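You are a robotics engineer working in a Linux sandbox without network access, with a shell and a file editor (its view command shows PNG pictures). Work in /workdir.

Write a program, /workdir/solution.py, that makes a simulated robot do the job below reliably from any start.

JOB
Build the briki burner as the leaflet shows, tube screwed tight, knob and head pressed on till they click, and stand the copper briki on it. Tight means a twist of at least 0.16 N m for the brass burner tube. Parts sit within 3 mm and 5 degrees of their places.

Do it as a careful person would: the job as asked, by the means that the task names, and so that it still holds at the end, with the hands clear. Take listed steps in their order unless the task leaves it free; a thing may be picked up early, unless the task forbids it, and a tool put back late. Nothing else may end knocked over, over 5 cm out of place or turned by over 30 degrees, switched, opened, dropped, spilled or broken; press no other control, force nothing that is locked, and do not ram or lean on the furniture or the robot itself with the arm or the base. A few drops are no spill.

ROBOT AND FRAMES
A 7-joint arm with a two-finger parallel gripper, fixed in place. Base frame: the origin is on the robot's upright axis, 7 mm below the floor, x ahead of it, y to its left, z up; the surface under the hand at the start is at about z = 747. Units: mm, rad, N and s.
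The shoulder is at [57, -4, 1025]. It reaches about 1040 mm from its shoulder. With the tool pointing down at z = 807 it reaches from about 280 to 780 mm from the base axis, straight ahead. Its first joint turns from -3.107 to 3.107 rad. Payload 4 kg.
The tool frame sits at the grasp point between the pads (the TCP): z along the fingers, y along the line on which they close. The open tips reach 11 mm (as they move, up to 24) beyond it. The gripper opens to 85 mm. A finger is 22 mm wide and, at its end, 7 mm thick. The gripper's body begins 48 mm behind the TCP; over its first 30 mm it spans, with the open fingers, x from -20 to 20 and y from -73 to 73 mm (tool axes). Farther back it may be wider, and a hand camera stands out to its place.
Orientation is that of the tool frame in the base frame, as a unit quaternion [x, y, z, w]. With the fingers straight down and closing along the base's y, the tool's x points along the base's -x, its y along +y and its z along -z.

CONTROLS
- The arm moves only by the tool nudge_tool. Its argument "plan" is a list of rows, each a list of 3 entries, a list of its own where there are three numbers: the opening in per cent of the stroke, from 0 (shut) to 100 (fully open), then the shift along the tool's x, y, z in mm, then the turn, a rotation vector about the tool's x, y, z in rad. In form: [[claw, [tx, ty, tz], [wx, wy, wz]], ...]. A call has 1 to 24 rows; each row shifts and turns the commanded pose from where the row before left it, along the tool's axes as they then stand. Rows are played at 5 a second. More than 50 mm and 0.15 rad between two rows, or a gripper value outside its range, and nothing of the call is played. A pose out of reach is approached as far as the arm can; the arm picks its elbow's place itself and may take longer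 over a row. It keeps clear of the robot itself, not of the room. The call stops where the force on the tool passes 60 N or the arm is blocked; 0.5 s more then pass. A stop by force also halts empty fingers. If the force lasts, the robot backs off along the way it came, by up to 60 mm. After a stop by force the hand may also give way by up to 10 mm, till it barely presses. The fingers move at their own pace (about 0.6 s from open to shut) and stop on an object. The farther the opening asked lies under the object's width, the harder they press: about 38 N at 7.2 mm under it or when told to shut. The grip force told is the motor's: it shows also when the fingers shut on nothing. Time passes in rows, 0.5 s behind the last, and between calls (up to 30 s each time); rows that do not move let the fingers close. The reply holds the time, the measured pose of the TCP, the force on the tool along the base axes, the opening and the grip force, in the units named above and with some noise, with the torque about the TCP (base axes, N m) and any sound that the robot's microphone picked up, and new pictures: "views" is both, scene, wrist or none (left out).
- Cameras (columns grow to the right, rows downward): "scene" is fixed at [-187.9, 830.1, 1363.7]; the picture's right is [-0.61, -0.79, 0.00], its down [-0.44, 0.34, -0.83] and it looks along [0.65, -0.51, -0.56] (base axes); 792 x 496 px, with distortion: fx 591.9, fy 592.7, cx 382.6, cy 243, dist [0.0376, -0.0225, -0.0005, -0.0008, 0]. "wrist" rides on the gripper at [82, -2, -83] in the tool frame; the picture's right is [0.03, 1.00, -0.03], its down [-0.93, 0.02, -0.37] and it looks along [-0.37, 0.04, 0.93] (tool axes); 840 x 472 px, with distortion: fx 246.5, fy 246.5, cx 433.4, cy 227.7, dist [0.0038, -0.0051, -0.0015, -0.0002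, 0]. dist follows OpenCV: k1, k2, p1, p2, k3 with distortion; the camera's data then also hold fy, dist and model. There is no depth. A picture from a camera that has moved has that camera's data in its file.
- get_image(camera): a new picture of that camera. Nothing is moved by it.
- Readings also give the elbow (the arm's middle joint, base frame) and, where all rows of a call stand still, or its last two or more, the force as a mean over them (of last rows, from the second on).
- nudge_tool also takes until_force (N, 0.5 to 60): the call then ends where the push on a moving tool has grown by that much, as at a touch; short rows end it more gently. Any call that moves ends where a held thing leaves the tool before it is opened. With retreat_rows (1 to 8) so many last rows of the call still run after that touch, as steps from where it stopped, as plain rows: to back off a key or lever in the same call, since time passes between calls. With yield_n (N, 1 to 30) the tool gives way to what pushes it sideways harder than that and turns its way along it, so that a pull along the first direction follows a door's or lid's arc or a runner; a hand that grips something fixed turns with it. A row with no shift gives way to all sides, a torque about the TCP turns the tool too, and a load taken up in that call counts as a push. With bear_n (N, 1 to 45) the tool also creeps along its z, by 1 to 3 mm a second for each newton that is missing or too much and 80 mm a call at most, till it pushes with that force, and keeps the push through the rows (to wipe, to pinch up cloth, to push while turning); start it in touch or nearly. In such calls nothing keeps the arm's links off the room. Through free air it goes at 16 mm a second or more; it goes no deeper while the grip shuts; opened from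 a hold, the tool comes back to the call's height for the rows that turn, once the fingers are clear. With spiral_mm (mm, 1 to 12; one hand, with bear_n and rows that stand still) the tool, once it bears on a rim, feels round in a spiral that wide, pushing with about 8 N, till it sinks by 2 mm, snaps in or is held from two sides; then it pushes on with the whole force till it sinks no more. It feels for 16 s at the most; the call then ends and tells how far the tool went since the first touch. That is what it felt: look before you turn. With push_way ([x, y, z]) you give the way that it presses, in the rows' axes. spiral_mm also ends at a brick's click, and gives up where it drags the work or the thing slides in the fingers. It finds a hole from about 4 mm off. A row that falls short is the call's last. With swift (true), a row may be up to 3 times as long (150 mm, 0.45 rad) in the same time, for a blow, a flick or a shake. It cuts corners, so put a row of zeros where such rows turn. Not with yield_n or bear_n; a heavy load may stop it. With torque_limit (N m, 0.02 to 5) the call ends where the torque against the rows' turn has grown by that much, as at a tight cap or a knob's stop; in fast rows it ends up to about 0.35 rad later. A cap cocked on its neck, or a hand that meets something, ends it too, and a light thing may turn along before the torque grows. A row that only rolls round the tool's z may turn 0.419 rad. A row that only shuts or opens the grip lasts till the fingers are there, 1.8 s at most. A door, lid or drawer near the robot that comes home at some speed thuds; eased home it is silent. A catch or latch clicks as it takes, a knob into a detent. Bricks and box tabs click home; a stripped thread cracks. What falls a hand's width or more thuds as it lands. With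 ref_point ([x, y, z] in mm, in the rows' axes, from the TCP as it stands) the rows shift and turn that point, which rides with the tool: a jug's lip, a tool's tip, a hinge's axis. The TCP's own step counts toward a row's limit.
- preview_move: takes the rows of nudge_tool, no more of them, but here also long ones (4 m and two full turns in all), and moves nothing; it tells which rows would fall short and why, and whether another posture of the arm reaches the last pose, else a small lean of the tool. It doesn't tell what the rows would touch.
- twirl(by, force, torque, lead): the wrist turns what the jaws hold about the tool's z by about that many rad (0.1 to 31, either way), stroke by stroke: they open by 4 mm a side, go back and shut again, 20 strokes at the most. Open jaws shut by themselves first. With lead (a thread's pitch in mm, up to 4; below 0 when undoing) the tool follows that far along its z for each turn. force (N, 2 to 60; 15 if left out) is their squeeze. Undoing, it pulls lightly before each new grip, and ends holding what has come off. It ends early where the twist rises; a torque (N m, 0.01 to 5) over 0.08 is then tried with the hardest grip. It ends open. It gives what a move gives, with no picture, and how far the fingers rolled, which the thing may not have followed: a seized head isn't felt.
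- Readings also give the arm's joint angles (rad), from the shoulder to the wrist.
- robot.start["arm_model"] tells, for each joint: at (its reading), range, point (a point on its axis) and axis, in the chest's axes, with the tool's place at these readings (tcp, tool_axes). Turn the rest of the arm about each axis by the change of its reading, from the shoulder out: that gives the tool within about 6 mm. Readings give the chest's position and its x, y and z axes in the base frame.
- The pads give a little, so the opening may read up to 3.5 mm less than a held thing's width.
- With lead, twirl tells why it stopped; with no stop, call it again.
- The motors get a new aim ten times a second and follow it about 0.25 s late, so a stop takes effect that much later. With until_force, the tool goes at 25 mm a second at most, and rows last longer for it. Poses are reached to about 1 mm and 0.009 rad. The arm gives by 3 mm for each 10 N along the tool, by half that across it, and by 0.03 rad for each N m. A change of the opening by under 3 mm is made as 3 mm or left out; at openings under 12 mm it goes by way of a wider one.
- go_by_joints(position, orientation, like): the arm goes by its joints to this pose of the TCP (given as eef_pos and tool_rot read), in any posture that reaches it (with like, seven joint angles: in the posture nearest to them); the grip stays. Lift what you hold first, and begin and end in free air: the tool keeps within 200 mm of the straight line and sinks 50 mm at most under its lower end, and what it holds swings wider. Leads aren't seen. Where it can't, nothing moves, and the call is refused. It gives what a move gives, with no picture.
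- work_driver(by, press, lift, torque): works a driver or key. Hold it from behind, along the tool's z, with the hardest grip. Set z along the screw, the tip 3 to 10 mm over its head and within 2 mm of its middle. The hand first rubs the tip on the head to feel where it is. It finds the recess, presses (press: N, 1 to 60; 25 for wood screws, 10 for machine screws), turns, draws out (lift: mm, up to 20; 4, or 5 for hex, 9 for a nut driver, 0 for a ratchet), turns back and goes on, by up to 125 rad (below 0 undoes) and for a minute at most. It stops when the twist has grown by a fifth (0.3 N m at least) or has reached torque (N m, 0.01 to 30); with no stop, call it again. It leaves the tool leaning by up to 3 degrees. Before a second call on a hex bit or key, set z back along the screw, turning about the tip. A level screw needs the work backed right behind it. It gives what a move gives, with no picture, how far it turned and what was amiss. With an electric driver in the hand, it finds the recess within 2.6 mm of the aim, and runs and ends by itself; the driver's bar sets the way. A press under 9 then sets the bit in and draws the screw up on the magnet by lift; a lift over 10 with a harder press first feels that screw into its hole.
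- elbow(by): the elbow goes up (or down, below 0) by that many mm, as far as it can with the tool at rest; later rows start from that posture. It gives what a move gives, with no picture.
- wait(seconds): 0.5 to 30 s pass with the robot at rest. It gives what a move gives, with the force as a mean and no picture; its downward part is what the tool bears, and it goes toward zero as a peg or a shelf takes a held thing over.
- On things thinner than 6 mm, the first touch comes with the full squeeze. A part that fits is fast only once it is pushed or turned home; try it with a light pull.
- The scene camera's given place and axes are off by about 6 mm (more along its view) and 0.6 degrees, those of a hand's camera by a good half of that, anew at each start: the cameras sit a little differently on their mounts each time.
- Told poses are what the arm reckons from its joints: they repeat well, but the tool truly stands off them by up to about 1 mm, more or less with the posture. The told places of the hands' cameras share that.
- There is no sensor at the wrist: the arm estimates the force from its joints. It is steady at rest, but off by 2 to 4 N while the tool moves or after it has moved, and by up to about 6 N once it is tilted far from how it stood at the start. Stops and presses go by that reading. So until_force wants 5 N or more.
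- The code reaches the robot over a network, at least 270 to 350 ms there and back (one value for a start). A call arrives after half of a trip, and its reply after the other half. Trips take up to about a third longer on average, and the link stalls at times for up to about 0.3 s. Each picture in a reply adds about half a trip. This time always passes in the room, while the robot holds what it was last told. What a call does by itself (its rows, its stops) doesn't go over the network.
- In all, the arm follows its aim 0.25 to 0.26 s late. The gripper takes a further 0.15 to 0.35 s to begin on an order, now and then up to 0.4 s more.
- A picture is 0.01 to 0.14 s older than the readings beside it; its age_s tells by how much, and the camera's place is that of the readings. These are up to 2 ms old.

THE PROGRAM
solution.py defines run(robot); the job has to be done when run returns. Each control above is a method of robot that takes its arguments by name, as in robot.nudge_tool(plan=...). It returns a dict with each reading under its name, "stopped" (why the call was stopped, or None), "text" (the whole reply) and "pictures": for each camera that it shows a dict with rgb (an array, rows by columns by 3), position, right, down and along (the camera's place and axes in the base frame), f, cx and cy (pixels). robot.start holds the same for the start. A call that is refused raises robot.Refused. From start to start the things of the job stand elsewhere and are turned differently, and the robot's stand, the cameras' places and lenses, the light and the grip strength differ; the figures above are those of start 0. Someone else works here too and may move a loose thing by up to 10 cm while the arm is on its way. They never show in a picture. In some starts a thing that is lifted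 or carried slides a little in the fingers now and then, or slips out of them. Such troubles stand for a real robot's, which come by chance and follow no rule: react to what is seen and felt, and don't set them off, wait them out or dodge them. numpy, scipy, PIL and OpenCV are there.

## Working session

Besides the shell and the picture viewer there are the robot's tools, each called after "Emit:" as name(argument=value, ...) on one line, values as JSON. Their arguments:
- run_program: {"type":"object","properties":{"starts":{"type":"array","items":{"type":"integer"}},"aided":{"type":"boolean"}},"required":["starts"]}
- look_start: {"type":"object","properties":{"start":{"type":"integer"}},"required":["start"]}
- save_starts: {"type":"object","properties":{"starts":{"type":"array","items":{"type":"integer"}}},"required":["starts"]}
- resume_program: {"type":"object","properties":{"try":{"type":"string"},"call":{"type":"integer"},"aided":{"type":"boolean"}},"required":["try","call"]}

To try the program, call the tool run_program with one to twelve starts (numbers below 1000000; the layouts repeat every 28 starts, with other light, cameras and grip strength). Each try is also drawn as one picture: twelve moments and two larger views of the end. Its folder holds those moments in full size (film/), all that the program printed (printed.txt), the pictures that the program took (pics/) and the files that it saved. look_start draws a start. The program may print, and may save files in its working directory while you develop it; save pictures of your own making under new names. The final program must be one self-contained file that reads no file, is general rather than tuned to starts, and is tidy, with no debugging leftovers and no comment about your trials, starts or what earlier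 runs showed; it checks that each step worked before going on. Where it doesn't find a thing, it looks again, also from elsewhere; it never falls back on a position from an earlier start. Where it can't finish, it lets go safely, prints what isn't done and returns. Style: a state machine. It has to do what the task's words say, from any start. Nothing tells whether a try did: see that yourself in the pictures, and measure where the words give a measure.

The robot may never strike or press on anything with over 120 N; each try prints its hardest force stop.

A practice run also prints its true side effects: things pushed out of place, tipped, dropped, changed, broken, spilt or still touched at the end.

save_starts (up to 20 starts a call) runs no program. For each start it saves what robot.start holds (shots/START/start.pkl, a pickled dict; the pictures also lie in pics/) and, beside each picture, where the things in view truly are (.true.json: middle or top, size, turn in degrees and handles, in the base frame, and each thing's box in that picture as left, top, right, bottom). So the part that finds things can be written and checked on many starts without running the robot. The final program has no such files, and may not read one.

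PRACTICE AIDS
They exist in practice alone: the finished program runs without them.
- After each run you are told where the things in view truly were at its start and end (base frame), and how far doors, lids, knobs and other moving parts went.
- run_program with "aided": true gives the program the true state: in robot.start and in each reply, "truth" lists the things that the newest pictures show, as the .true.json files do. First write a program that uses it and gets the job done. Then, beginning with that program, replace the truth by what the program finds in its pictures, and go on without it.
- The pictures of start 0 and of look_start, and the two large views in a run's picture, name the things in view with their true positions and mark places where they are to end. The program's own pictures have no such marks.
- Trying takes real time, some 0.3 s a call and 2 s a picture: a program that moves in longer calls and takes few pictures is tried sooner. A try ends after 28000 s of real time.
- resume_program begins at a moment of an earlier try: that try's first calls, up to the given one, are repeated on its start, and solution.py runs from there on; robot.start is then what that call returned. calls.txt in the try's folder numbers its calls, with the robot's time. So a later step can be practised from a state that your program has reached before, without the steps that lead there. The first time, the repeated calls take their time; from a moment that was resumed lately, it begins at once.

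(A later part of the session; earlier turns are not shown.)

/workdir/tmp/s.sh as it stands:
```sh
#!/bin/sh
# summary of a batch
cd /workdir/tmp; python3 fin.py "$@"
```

Emit:
run_program(starts=[156,157,158,159,160,161,162,163,164,165,166,167], aided=true)

```text
start 156: the program ran to its end; ended at 756 s after 306 calls; force stops 0; side effects: none; picture: runs/056_start156/film.png
truly, at the start (base frame, mm): blue burner tank middle [532.0, 347.0, 770.0], turned 8.0 degrees; steel wind shield middle [496.0, 624.0, 743.0], turned 24.0 degrees; black pot support middle [609.0, 157.0, 788.0], turned -18.0 degrees; black pot support middle [621.0, 195.0, 788.0], turned -18.0 degrees; black pot support middle [633.0, 232.0, 788.0], turned -18.0 degrees; copper briki middle [670.0, 446.0, 787.0], turned 126.0 degrees; black valve knob middle [399.0, 624.0, 745.0], turned -143.0 degrees; brass burner tube middle [453.0, 553.0, 747.0], turned 87.0 degrees; brass burner head middle [355.0, 430.0, 745.0], turned 120.0 degrees; brass thumb nut middle [119.0, 557.0, 744.0], turned -49.0 degrees; blue trough lid middle [303.0, 597.0, 750.0], turned 54.0 degrees; batter sieve middle [285.0, 689.0, 746.0], turned 49.0 degrees; brass thumb nut middle [33.0, 644.0, 744.0], turned -7.0 degrees
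truly, at the end (base frame, mm): blue burner tank middle [532.0, 346.0, 770.0], turned 7.0 degrees; steel wind shield middle [533.0, 347.0, 844.0], turned 0.0 degrees; black pot support middle [527.0, 387.0, 825.0], turned 97.0 degrees; black pot support middle [569.0, 331.0, 824.0], turned -23.0 degrees; black pot support middle [501.0, 323.0, 824.0], turned -143.0 degrees; copper briki middle [570.0, 331.0, 920.0], turned -23.0 degrees; black valve knob middle [538.0, 299.0, 792.0], turned 103.0 degrees; small parts block middle [636.0, 190.0, 748.0], turned -18.0 degrees

start 157: the program ran to its end; ended at 683 s after 292 calls; force stops 1, the hardest at 60 N; side effects: none; picture: runs/056_start157/film.png
truly, at the start (base frame, mm): blue burner tank middle [557.0, 324.0, 783.0], turned -48.0 degrees; steel wind shield middle [366.0, 391.0, 755.0], turned -169.0 degrees; black pot support middle [672.0, 135.0, 801.0], turned -32.0 degrees; black pot support middle [693.0, 170.0, 801.0], turned -32.0 degrees; black pot support middle [715.0, 205.0, 801.0], turned -32.0 degrees; copper briki middle [809.0, 285.0, 800.0], turned -19.0 degrees; black valve knob middle [558.0, 561.0, 757.0], turned 148.0 degrees; brass burner tube middle [461.0, 477.0, 760.0], turned -44.0 degrees; brass burner head middle [533.0, 179.0, 757.0], turned -109.0 degrees
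truly, at the end (base frame, mm): blue burner tank middle [558.0, 327.0, 783.0], turned -64.0 degrees; steel wind shield middle [558.0, 327.0, 860.0], turned -174.0 degrees; black pot support middle [594.0, 344.0, 840.0], turned 26.0 degrees; black pot support middle [555.0, 286.0, 840.0], turned -94.0 degrees; black pot support middle [524.0, 350.0, 840.0], turned 146.0 degrees; copper briki middle [555.0, 284.0, 939.0], turned -93.0 degrees; black valve knob middle [513.0, 305.0, 806.0], turned 115.0 degrees; brass burner tube middle [558.0, 327.0, 838.0], turned -14.0 degrees; brass burner head middle [558.0, 327.0, 865.0], turned -114.0 degrees; small parts block middle [707.0, 161.0, 760.0], turned -31.0 degrees

start 158: the program ran to its end; ended at 648 s after 261 calls; force stops 0; side effects: none; picture: runs/056_start158/film.png
truly, at the start (base frame, mm): blue burner tank middle [483.0, 468.0, 775.0], turned 143.0 degrees; steel wind shield middle [366.0, 320.0, 745.0], turned -164.0 degrees; black pot support middle [424.0, 225.0, 794.0], turned -36.0 degrees; black pot support middle [449.0, 260.0, 794.0], turned -36.0 degrees; black pot support middle [475.0, 295.0, 794.0], turned -36.0 degrees; copper briki middle [611.0, 335.0, 793.0], turned -12.0 degrees; black valve knob middle [349.0, 550.0, 747.0], turned 4.0 degrees; brass burner tube middle [307.0, 424.0, 750.0], turned -100.0 degrees; brass burner head middle [227.0, 491.0, 747.0], turned 164.0 degrees; brass thumb nut middle [-57.0, 563.0, 746.0], turned -17.0 degrees; blue trough lid middle [195.0, 676.0, 751.0], turned 50.0 degrees; batter sieve middle [114.0, 697.0, 747.0], turned 49.0 degrees; batter trough middle [45.0, 732.0, 759.0], turned 49.0 degrees
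truly, at the end (base frame, mm): blue burner tank middle [425.0, 432.0, 775.0], turned 158.0 degrees; steel wind shield middle [425.0, 432.0, 855.0], turned 158.0 degrees; black pot support middle [409.0, 392.0, 834.0], turned -112.0 degrees; black pot support middle [398.0, 466.0, 834.0], turned 128.0 degrees; black pot support middle [467.0, 439.0, 834.0], turned 8.0 degrees; copper briki middle [398.0, 466.0, 938.0], turned 128.0 degrees; black valve knob middle [444.0, 480.0, 799.0], turned 11.0 degrees; brass burner tube middle [425.0, 432.0, 832.0], turned -3.0 degrees; brass burner head middle [425.0, 432.0, 860.0], turned 141.0 degrees; briki burner leaflet middle [563.0, 689.0, 862.0], turned -50.0 degrees; small parts block middle [463.0, 250.0, 751.0], turned -36.0 degrees

start 159: the program ran to its end; ended at 763 s after 298 calls; force stops 0; side effects: none; picture: runs/056_start159/film.png
truly, at the start (base frame, mm): blue burner tank middle [422.0, 443.0, 776.0], turned -85.0 degrees; steel wind shield middle [418.0, 766.0, 749.0], turned 93.0 degrees; black pot support middle [548.0, 335.0, 793.0], turned -76.0 degrees; black pot support middle [586.0, 345.0, 793.0], turned -76.0 degrees; black pot support middle [624.0, 355.0, 793.0], turned -76.0 degrees; copper briki middle [604.0, 516.0, 792.0], turned -52.0 degrees; black valve knob middle [270.0, 516.0, 750.0], turned 77.0 degrees; brass burner tube middle [500.0, 617.0, 753.0], turned 49.0 degrees; brass burner head middle [348.0, 568.0, 750.0], turned -175.0 degrees; small parts block middle [590.0, 330.0, 754.0], turned -76.0 degrees
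truly, at the end (base frame, mm): blue burner tank middle [418.0, 444.0, 776.0], turned -90.0 degrees; steel wind shield middle [419.0, 444.0, 849.0], turned 93.0 degrees; black pot support middle [398.0, 479.0, 830.0], turned 120.0 degrees; black pot support middle [398.0, 410.0, 830.0], turned -120.0 degrees; black pot support middle [458.0, 445.0, 830.0], turned 0.0 degrees; copper briki middle [399.0, 409.0, 926.0], turned -119.0 degrees; black valve knob middle [371.0, 444.0, 798.0], turned 78.0 degrees; brass burner tube middle [418.0, 444.0, 828.0], turned -12.0 degrees; brass burner head middle [418.0, 444.0, 854.0], turned 155.0 degrees; small parts block middle [589.0, 330.0, 754.0], turned -76.0 degrees

start 160: the program ran to its end; ended at 738 s after 286 calls; force stops 0; side effects: none; picture: runs/056_start160/film.png
truly, at the start (base frame, mm): blue burner tank middle [562.0, 449.0, 772.0], turned -68.0 degrees; steel wind shield middle [432.0, 557.0, 743.0], turned 59.0 degrees; black pot support middle [494.0, 170.0, 790.0], turned -34.0 degrees; black pot support middle [518.0, 205.0, 790.0], turned -34.0 degrees; black pot support middle [542.0, 240.0, 790.0], turned -34.0 degrees; copper briki middle [724.0, 313.0, 789.0], turned -31.0 degrees; black valve knob middle [499.0, 315.0, 744.0], turned -101.0 degrees; brass burner tube middle [368.0, 678.0, 747.0], turned 71.0 degrees; brass burner head middle [292.0, 348.0, 744.0], turned -83.0 degrees; pepper mill middle [276.0, 496.0, 824.0], turned -173.0 degrees; brass thumb nut middle [70.0, 550.0, 743.0], turned -41.0 degrees; brass thumb nut middle [-11.0, 585.0, 743.0], turned -72.0 degrees; blue trough lid middle [251.0, 644.0, 749.0], turned 48.0 degrees; batter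 sieve middle [188.0, 699.0, 744.0], turned 55.0 degrees; batter trough middle [110.0, 729.0, 758.0], turned 52.0 degrees
truly, at the end (base frame, mm): blue burner tank middle [562.0, 450.0, 772.0], turned -72.0 degrees; steel wind shield middle [562.0, 449.0, 851.0], turned 16.0 degrees; black pot support middle [553.0, 408.0, 830.0], turned -102.0 degrees; black pot support middle [531.0, 478.0, 830.0], turned 138.0 degrees; black pot support middle [602.0, 462.0, 830.0], turned 18.0 degrees; copper briki middle [553.0, 407.0, 933.0], turned -101.0 degrees; black valve knob middle [513.0, 434.0, 795.0], turned -143.0 degrees; brass burner tube middle [562.0, 450.0, 828.0], turned -27.0 degrees; brass burner head middle [562.0, 450.0, 856.0], turned -81.0 degrees; pepper mill middle [276.0, 496.0, 824.0], turned -173.0 degrees; briki burner leaflet middle [729.0, 591.0, 858.0], turned -39.0 degrees; small parts block middle [532.0, 196.0, 748.0], turned -34.0 degrees

start 161: the program ran to its end; ended at 766 s after 302 calls; force stops 0; side effects: none; picture: runs/056_start161/film.png
truly, at the start (base frame, mm): blue burner tank middle [542.0, 403.0, 771.0], turned 61.0 degrees; steel wind shield middle [431.0, 263.0, 742.0], turned 116.0 degrees; black pot support middle [445.0, 160.0, 790.0], turned -46.0 degrees; black pot support middle [475.0, 190.0, 790.0], turned -46.0 degrees; black pot support middle [506.0, 219.0, 790.0], turned -46.0 degrees; copper briki middle [665.0, 254.0, 788.0], turned 113.0 degrees; black valve knob middle [349.0, 368.0, 743.0], turned -22.0 degrees; brass burner tube middle [330.0, 542.0, 746.0], turned -39.0 degrees; brass burner head middle [427.0, 558.0, 743.0], turned 134.0 degrees; tumbler middle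 [200.0, 500.0, 779.0], turned 0.0 degrees
truly, at the end (base frame, mm): blue burner tank middle [542.0, 403.0, 771.0], turned 61.0 degrees; steel wind shield middle [543.0, 403.0, 851.0], turned 55.0 degrees; black pot support middle [543.0, 361.0, 829.0], turned -89.0 degrees; black pot support middle [579.0, 425.0, 829.0], turned 31.0 degrees; black pot support middle [505.0, 424.0, 829.0], turned 151.0 degrees; copper briki middle [579.0, 426.0, 933.0], turned 31.0 degrees; black valve knob middle [587.0, 378.0, 795.0], turned -38.0 degrees; brass burner tube middle [542.0, 403.0, 828.0], turned -143.0 degrees; brass burner head middle [542.0, 403.0, 855.0], turned 119.0 degrees; briki burner leaflet middle [739.0, 586.0, 865.0], turned -48.0 degrees; small parts block middle [487.0, 177.0, 747.0], turned -46.0 degrees

start 162: the program ran to its end; ended at 780 s after 308 calls; force stops 0; side effects: none; picture: runs/056_start162/film.png
truly, at the start (base frame, mm): blue burner tank middle [459.0, 175.0, 780.0], turned -154.0 degrees; steel wind shield middle [524.0, 431.0, 751.0], turned 82.0 degrees; black pot support middle [605.0, 46.0, 798.0], turned -46.0 degrees; black pot support middle [635.0, 75.0, 798.0], turned -46.0 degrees; black pot support middle [666.0, 105.0, 798.0], turned -46.0 degrees; copper briki middle [735.0, 179.0, 797.0], turned 139.0 degrees; black valve knob middle [656.0, 280.0, 752.0], turned 125.0 degrees; brass burner tube middle [525.0, 308.0, 755.0], turned -62.0 degrees; brass burner head middle [537.0, 19.0, 752.0], turned 46.0 degrees; small parts block middle [647.0, 63.0, 756.0], turned -46.0 degrees; blue trough lid middle [309.0, 518.0, 757.0], turned 52.0 degrees; briki burner leaflet middle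 [823.0, 391.0, 872.0], turned -42.0 degrees
truly, at the end (base frame, mm): blue burner tank middle [459.0, 174.0, 780.0], turned -154.0 degrees; steel wind shield middle [460.0, 175.0, 859.0], turned 47.0 degrees; black pot support middle [417.0, 177.0, 838.0], turned 176.0 degrees; black pot support middle [478.0, 136.0, 838.0], turned -64.0 degrees; black pot support middle [483.0, 210.0, 838.0], turned 56.0 degrees; copper briki middle [415.0, 178.0, 941.0], turned 175.0 degrees; black valve knob middle [437.0, 220.0, 803.0], turned 70.0 degrees; brass burner tube middle [459.0, 174.0, 836.0], turned -38.0 degrees; brass burner head middle [459.0, 174.0, 864.0], turned -169.0 degrees; small parts block middle [646.0, 63.0, 756.0], turned -46.0 degrees

start 163: the program ran to its end; ended at 758 s after 325 calls; force stops 0; side effects: none; picture: runs/056_start163/film.png
truly, at the start (base frame, mm): blue burner tank middle [555.0, 347.0, 780.0], turned 60.0 degrees; steel wind shield middle [272.0, 463.0, 750.0], turned 137.0 degrees; black pot support middle [721.0, 244.0, 799.0], turned -174.0 degrees; black pot support middle [726.0, 201.0, 799.0], turned -174.0 degrees; black pot support middle [730.0, 158.0, 799.0], turned -174.0 degrees; copper briki middle [566.0, 153.0, 798.0], turned 54.0 degrees; black valve knob middle [393.0, 348.0, 752.0], turned -44.0 degrees; brass burner tube middle [381.0, 529.0, 755.0], turned 92.0 degrees; brass burner head middle [334.0, 374.0, 752.0], turned -34.0 degrees
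truly, at the end (base frame, mm): blue burner tank middle [555.0, 347.0, 780.0], turned 60.0 degrees; steel wind shield middle [556.0, 347.0, 860.0], turned 16.0 degrees; black pot support middle [518.0, 368.0, 839.0], turned 150.0 degrees; black pot support middle [555.0, 303.0, 839.0], turned -90.0 degrees; black pot support middle [730.0, 245.0, 762.0], turned -176.0 degrees; copper briki middle [566.0, 153.0, 798.0], turned 54.0 degrees; black valve knob middle [600.0, 321.0, 804.0], turned 0.0 degrees; brass burner tube middle [555.0, 347.0, 837.0], turned 59.0 degrees; brass burner head middle [555.0, 347.0, 865.0], turned -66.0 degrees; small parts block middle [707.0, 204.0, 756.0], turned -174.0 degrees; briki burner leaflet middle [871.0, 454.0, 865.0], turned -50.0 degrees; tumbler middle [1092.0, 189.0, 788.0], turned 4.0 degrees

start 164: the program ran to its end; ended at 701 s after 288 calls; force stops 0; side effects: none; picture: runs/056_start164/film.png
truly, at the start (base frame, mm): blue burner tank middle [556.0, 372.0, 775.0], turned 40.0 degrees; steel wind shield middle [434.0, 188.0, 747.0], turned -64.0 degrees; black pot support middle [748.0, 183.0, 793.0], turned 47.0 degrees; black pot support middle [718.0, 211.0, 793.0], turned 47.0 degrees; black pot support middle [688.0, 239.0, 793.0], turned 47.0 degrees; copper briki middle [616.0, 96.0, 792.0], turned 22.0 degrees; black valve knob middle [540.0, 134.0, 748.0], turned -133.0 degrees; brass burner tube middle [380.0, 463.0, 751.0], turned 40.0 degrees; brass burner head middle [295.0, 290.0, 748.0], turned -78.0 degrees; blue trough lid middle [281.0, 530.0, 753.0], turned 43.0 degrees
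truly, at the end (base frame, mm): blue burner tank middle [557.0, 372.0, 775.0], turned 40.0 degrees; steel wind shield middle [556.0, 373.0, 851.0], turned -55.0 degrees; black pot support middle [597.0, 380.0, 831.0], turned 10.0 degrees; black pot support middle [543.0, 334.0, 831.0], turned -110.0 degrees; black pot support middle [529.0, 404.0, 831.0], turned 130.0 degrees; copper briki middle [598.0, 380.0, 931.0], turned 10.0 degrees; black valve knob middle [588.0, 335.0, 798.0], turned -34.0 degrees; brass burner tube middle [557.0, 372.0, 829.0], turned 17.0 degrees; brass burner head middle [557.0, 372.0, 857.0], turned -84.0 degrees; briki burner leaflet middle [772.0, 508.0, 873.0], turned -37.0 degrees; small parts block middle [729.0, 223.0, 752.0], turned 47.0 degrees

start 165: the program ran to its end; ended at 815 s after 323 calls; force stops 0; side effects: none; picture: runs/056_start165/film.png
truly, at the start (base frame, mm): blue burner tank middle [522.0, 475.0, 781.0], turned 105.0 degrees; steel wind shield middle [192.0, 485.0, 754.0], turned 144.0 degrees; black pot support middle [719.0, 278.0, 798.0], turned 42.0 degrees; black pot support middle [693.0, 308.0, 798.0], turned 42.0 degrees; black pot support middle [666.0, 337.0, 798.0], turned 42.0 degrees; copper briki middle [521.0, 199.0, 797.0], turned -124.0 degrees; black valve knob middle [413.0, 340.0, 755.0], turned 21.0 degrees; brass burner tube middle [323.0, 404.0, 758.0], turned 160.0 degrees; brass burner head middle [311.0, 555.0, 755.0], turned -38.0 degrees; blue trough lid middle [236.0, 665.0, 761.0], turned 52.0 degrees
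truly, at the end (base frame, mm): blue burner tank middle [521.0, 474.0, 781.0], turned 106.0 degrees; steel wind shield middle [520.0, 474.0, 854.0], turned 120.0 degrees; black pot support middle [531.0, 512.0, 835.0], turned 76.0 degrees; black pot support middle [483.0, 464.0, 835.0], turned -164.0 degrees; black pot support middle [549.0, 447.0, 835.0], turned -44.0 degrees; copper briki middle [531.0, 514.0, 930.0], turned 75.0 degrees; black valve knob middle [566.0, 487.0, 803.0], turned 20.0 degrees; brass burner tube middle [521.0, 474.0, 833.0], turned 51.0 degrees; brass burner head middle [521.0, 474.0, 859.0], turned -53.0 degrees; briki burner leaflet middle [633.0, 688.0, 873.0], turned -41.0 degrees

start 166: the program ran to its end; ended at 791 s after 316 calls; force stops 0; side effects: none; picture: runs/056_start166/film.png
truly, at the start (base frame, mm): blue burner tank middle [381.0, 321.0, 783.0], turned -166.0 degrees; steel wind shield middle [321.0, 540.0, 755.0], turned -143.0 degrees; black pot support middle [527.0, 177.0, 801.0], turned -59.0 degrees; black pot support middle [563.0, 198.0, 801.0], turned -59.0 degrees; black pot support middle [598.0, 220.0, 801.0], turned -59.0 degrees; copper briki middle [763.0, 189.0, 800.0], turned -32.0 degrees; black valve knob middle [271.0, 432.0, 757.0], turned -86.0 degrees; brass burner tube middle [463.0, 438.0, 759.0], turned -98.0 degrees; brass burner head middle [509.0, 501.0, 757.0], turned 44.0 degrees; brass thumb nut middle [61.0, 508.0, 756.0], turned -85.0 degrees; blue trough lid middle [259.0, 611.0, 762.0], turned 45.0 degrees; batter sieve middle [218.0, 667.0, 758.0], turned 46.0 degrees; batter trough middle [150.0, 707.0, 771.0], turned 45.0 degrees; brass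 thumb nut middle [7.0, 641.0, 756.0], turned -34.0 degrees
truly, at the end (base frame, mm): blue burner tank middle [381.0, 321.0, 783.0], turned -167.0 degrees; steel wind shield middle [381.0, 322.0, 860.0], turned -71.0 degrees; black pot support middle [342.0, 333.0, 840.0], turned 163.0 degrees; black pot support middle [411.0, 349.0, 840.0], turned 43.0 degrees; black pot support middle [391.0, 281.0, 840.0], turned -77.0 degrees; copper briki middle [339.0, 333.0, 940.0], turned 164.0 degrees; black valve knob middle [369.0, 369.0, 806.0], turned -103.0 degrees; brass burner tube middle [381.0, 321.0, 838.0], turned 61.0 degrees; brass burner head middle [381.0, 321.0, 866.0], turned -96.0 degrees

start 167: the program ran to its end; ended at 644 s after 260 calls; force stops 0; side effects: none; picture: runs/056_start167/film.png
truly, at the start (base frame, mm): blue burner tank middle [424.0, 436.0, 775.0], turned -27.0 degrees; steel wind shield middle [365.0, 594.0, 749.0], turned -33.0 degrees; black pot support middle [703.0, 322.0, 791.0], turned 48.0 degrees; black pot support middle [674.0, 347.0, 791.0], turned 48.0 degrees; black pot support middle [646.0, 372.0, 791.0], turned 48.0 degrees; copper briki middle [548.0, 297.0, 791.0], turned 58.0 degrees; black valve knob middle [188.0, 445.0, 750.0], turned -123.0 degrees; brass burner tube middle [228.0, 497.0, 753.0], turned -157.0 degrees; brass burner head middle [284.0, 291.0, 750.0], turned -25.0 degrees; pepper mill middle [375.0, 238.0, 831.0], turned 164.0 degrees; brass thumb nut middle [-6.0, 629.0, 750.0], turned -47.0 degrees; blue trough lid middle [176.0, 690.0, 756.0], turned 55.0 degrees
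truly, at the end (base frame, mm): blue burner tank middle [424.0, 436.0, 775.0], turned -32.0 degrees; steel wind shield middle [424.0, 436.0, 846.0], turned -36.0 degrees; black pot support middle [385.0, 438.0, 827.0], turned 178.0 degrees; black pot support middle [442.0, 402.0, 827.0], turned -62.0 degrees; black pot support middle [444.0, 469.0, 827.0], turned 58.0 degrees; copper briki middle [442.0, 402.0, 919.0], turned -62.0 degrees; black valve knob middle [400.0, 397.0, 796.0], turned -153.0 degrees; brass burner tube middle [424.0, 436.0, 825.0], turned 15.0 degrees; brass burner head middle [424.0, 436.0, 850.0], turned -73.0 degrees; pepper mill middle [375.0, 238.0, 831.0], turned 164.0 degrees; briki burner leaflet middle [652.0, 634.0, 877.0], turned -46.0 degrees
```

```bash
cd /workdir; tmp/s.sh 056; grep -h "^pushed" runs/056*/out.txt | tr '\n' ';'
```

```text
056_start156 L16 t755 F37 snaps2 ref0 briki off1.0 yaw0 tilt0 dz 1 1 0 0 0,0,0 -0
     1 heard: thud
     1 tube: it slipped out of the fingers
056_start157 L17 t683 F32 snaps2 ref0 briki off0.9 yaw1 tilt0 dz 0 1 -0 -0 -1,-1,-1 -0
     1 tube: the tank is no longer where it was seen
     1 tube: turned by 22 rad, to a twist of 0.32 N m
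     1 stopped in row 2: the force on the tool passed its limit at 60 N (the readings are from after the stop); the c
056_start158 L18 t648 F39 snaps2 ref1 briki off1.3 yaw0 tilt0 dz 1 1 1 1 0,0,0 0
     1 tube: it is no longer between the fingers
056_start159 L19 t762 F42 snaps2 ref1 briki off1.1 yaw1 tilt0 dz 0 0 -1 -1 0,0,0 -0
     1 briki: it is no longer where it was seen
056_start160 L20 t738 F23 snaps2 ref0 briki off0.6 yaw1 tilt0 dz 1 1 -0 1 0,0,0 1
056_start161 L21 t766 F33 snaps2 ref0 briki off1.1 yaw0 tilt0 dz 0 0 -1 -0 -1,-1,-1 -1
     1 support 2: it did not go into its seat
     1 briki: it slipped out of the fingers
056_start162 L22 t780 F21 snaps2 ref0 briki off0.4 yaw-1 tilt0 dz 1 1 -0 0 0,0,0 0
     1 heard: thud
     1 tube: it slipped out of the fingers
056_start163 L23 t758 F39 snaps2 ref0 briki off230.6 yaw24 tilt0 dz -0 0 -0 -0 -1,0,-51 -146
     1 shield: it slipped out of the fingers
     1 heard: thud
     1 shield: it slipped out of the fingers
     1 support 3: it did not go into its seat
     28 support 3: there is no way to put it there
     1 Not done: support 3, briki.
056_start164 L24 t701 F35 snaps2 ref0 briki off1.2 yaw0 tilt0 dz 1 1 -0 1 0,0,0 -0
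056_start165 L25 t815 F22 snaps2 ref1 briki off0.8 yaw-1 tilt0 dz 0 0 -1 -1 -1,-1,-1 -0
     1 knob: the table was not felt where it was seen
     1 shield: it slipped out of the fingers
     1 support 1: it slipped out of the fingers
056_start166 L26 t791 F14 snaps2 ref0 briki off0.8 yaw1 tilt0 dz -0 1 -1 -1 -1,-1,-1 -1
     1 tube: it slipped out of the fingers
     1 heard: thud
     1 head: it slipped out of the fingers
056_start167 L27 t644 F39 snaps2 ref0 briki off0.7 yaw0 tilt0 dz 1 1 0 1 1,1,1 1
pushed 1.6 False;pushed -1.5 True;pushed 3.1 False;pushed 4.3 False;pushed 1.7 False;pushed -0.2 True;pushed 3.5 False;pushed 9.2 False;pushed 1.4 False;pushed -0.4 True;pushed 1.3 False;pushed -0.3 True;pushed 3.5 False;pushed -0.4 True;pushed 1.9 False;pushed 5.2 False;pushed 1.5 False;pushed 5.0 False;pushed 1.3 False;pushed -0.3 True;pushed 0.0 True;pushed 0.1 True;pushed 3.0 False;pushed 4.3 False;
```

```bash
cd /workdir; ls runs | tail -20; wc -l src/*.py
```

```text
052_start151
052_start152
052_start153
052_start154
052_start155
053_start153
054_start154
055_start146
056_start156
056_start157
056_start158
056_start159
056_start160
056_start161
056_start162
056_start163
056_start164
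056_start165
056_start166
056_start167
   115 src/a_head.py
   245 src/b_arm.py
   178 src/c_shapes.py
   256 src/d_fit.py
   268 src/e_find.py
   312 src/f_bench.py
    84 src/g_grasp.py
   205 src/h_hand.py
   487 src/i_job.py
  2150 total
```

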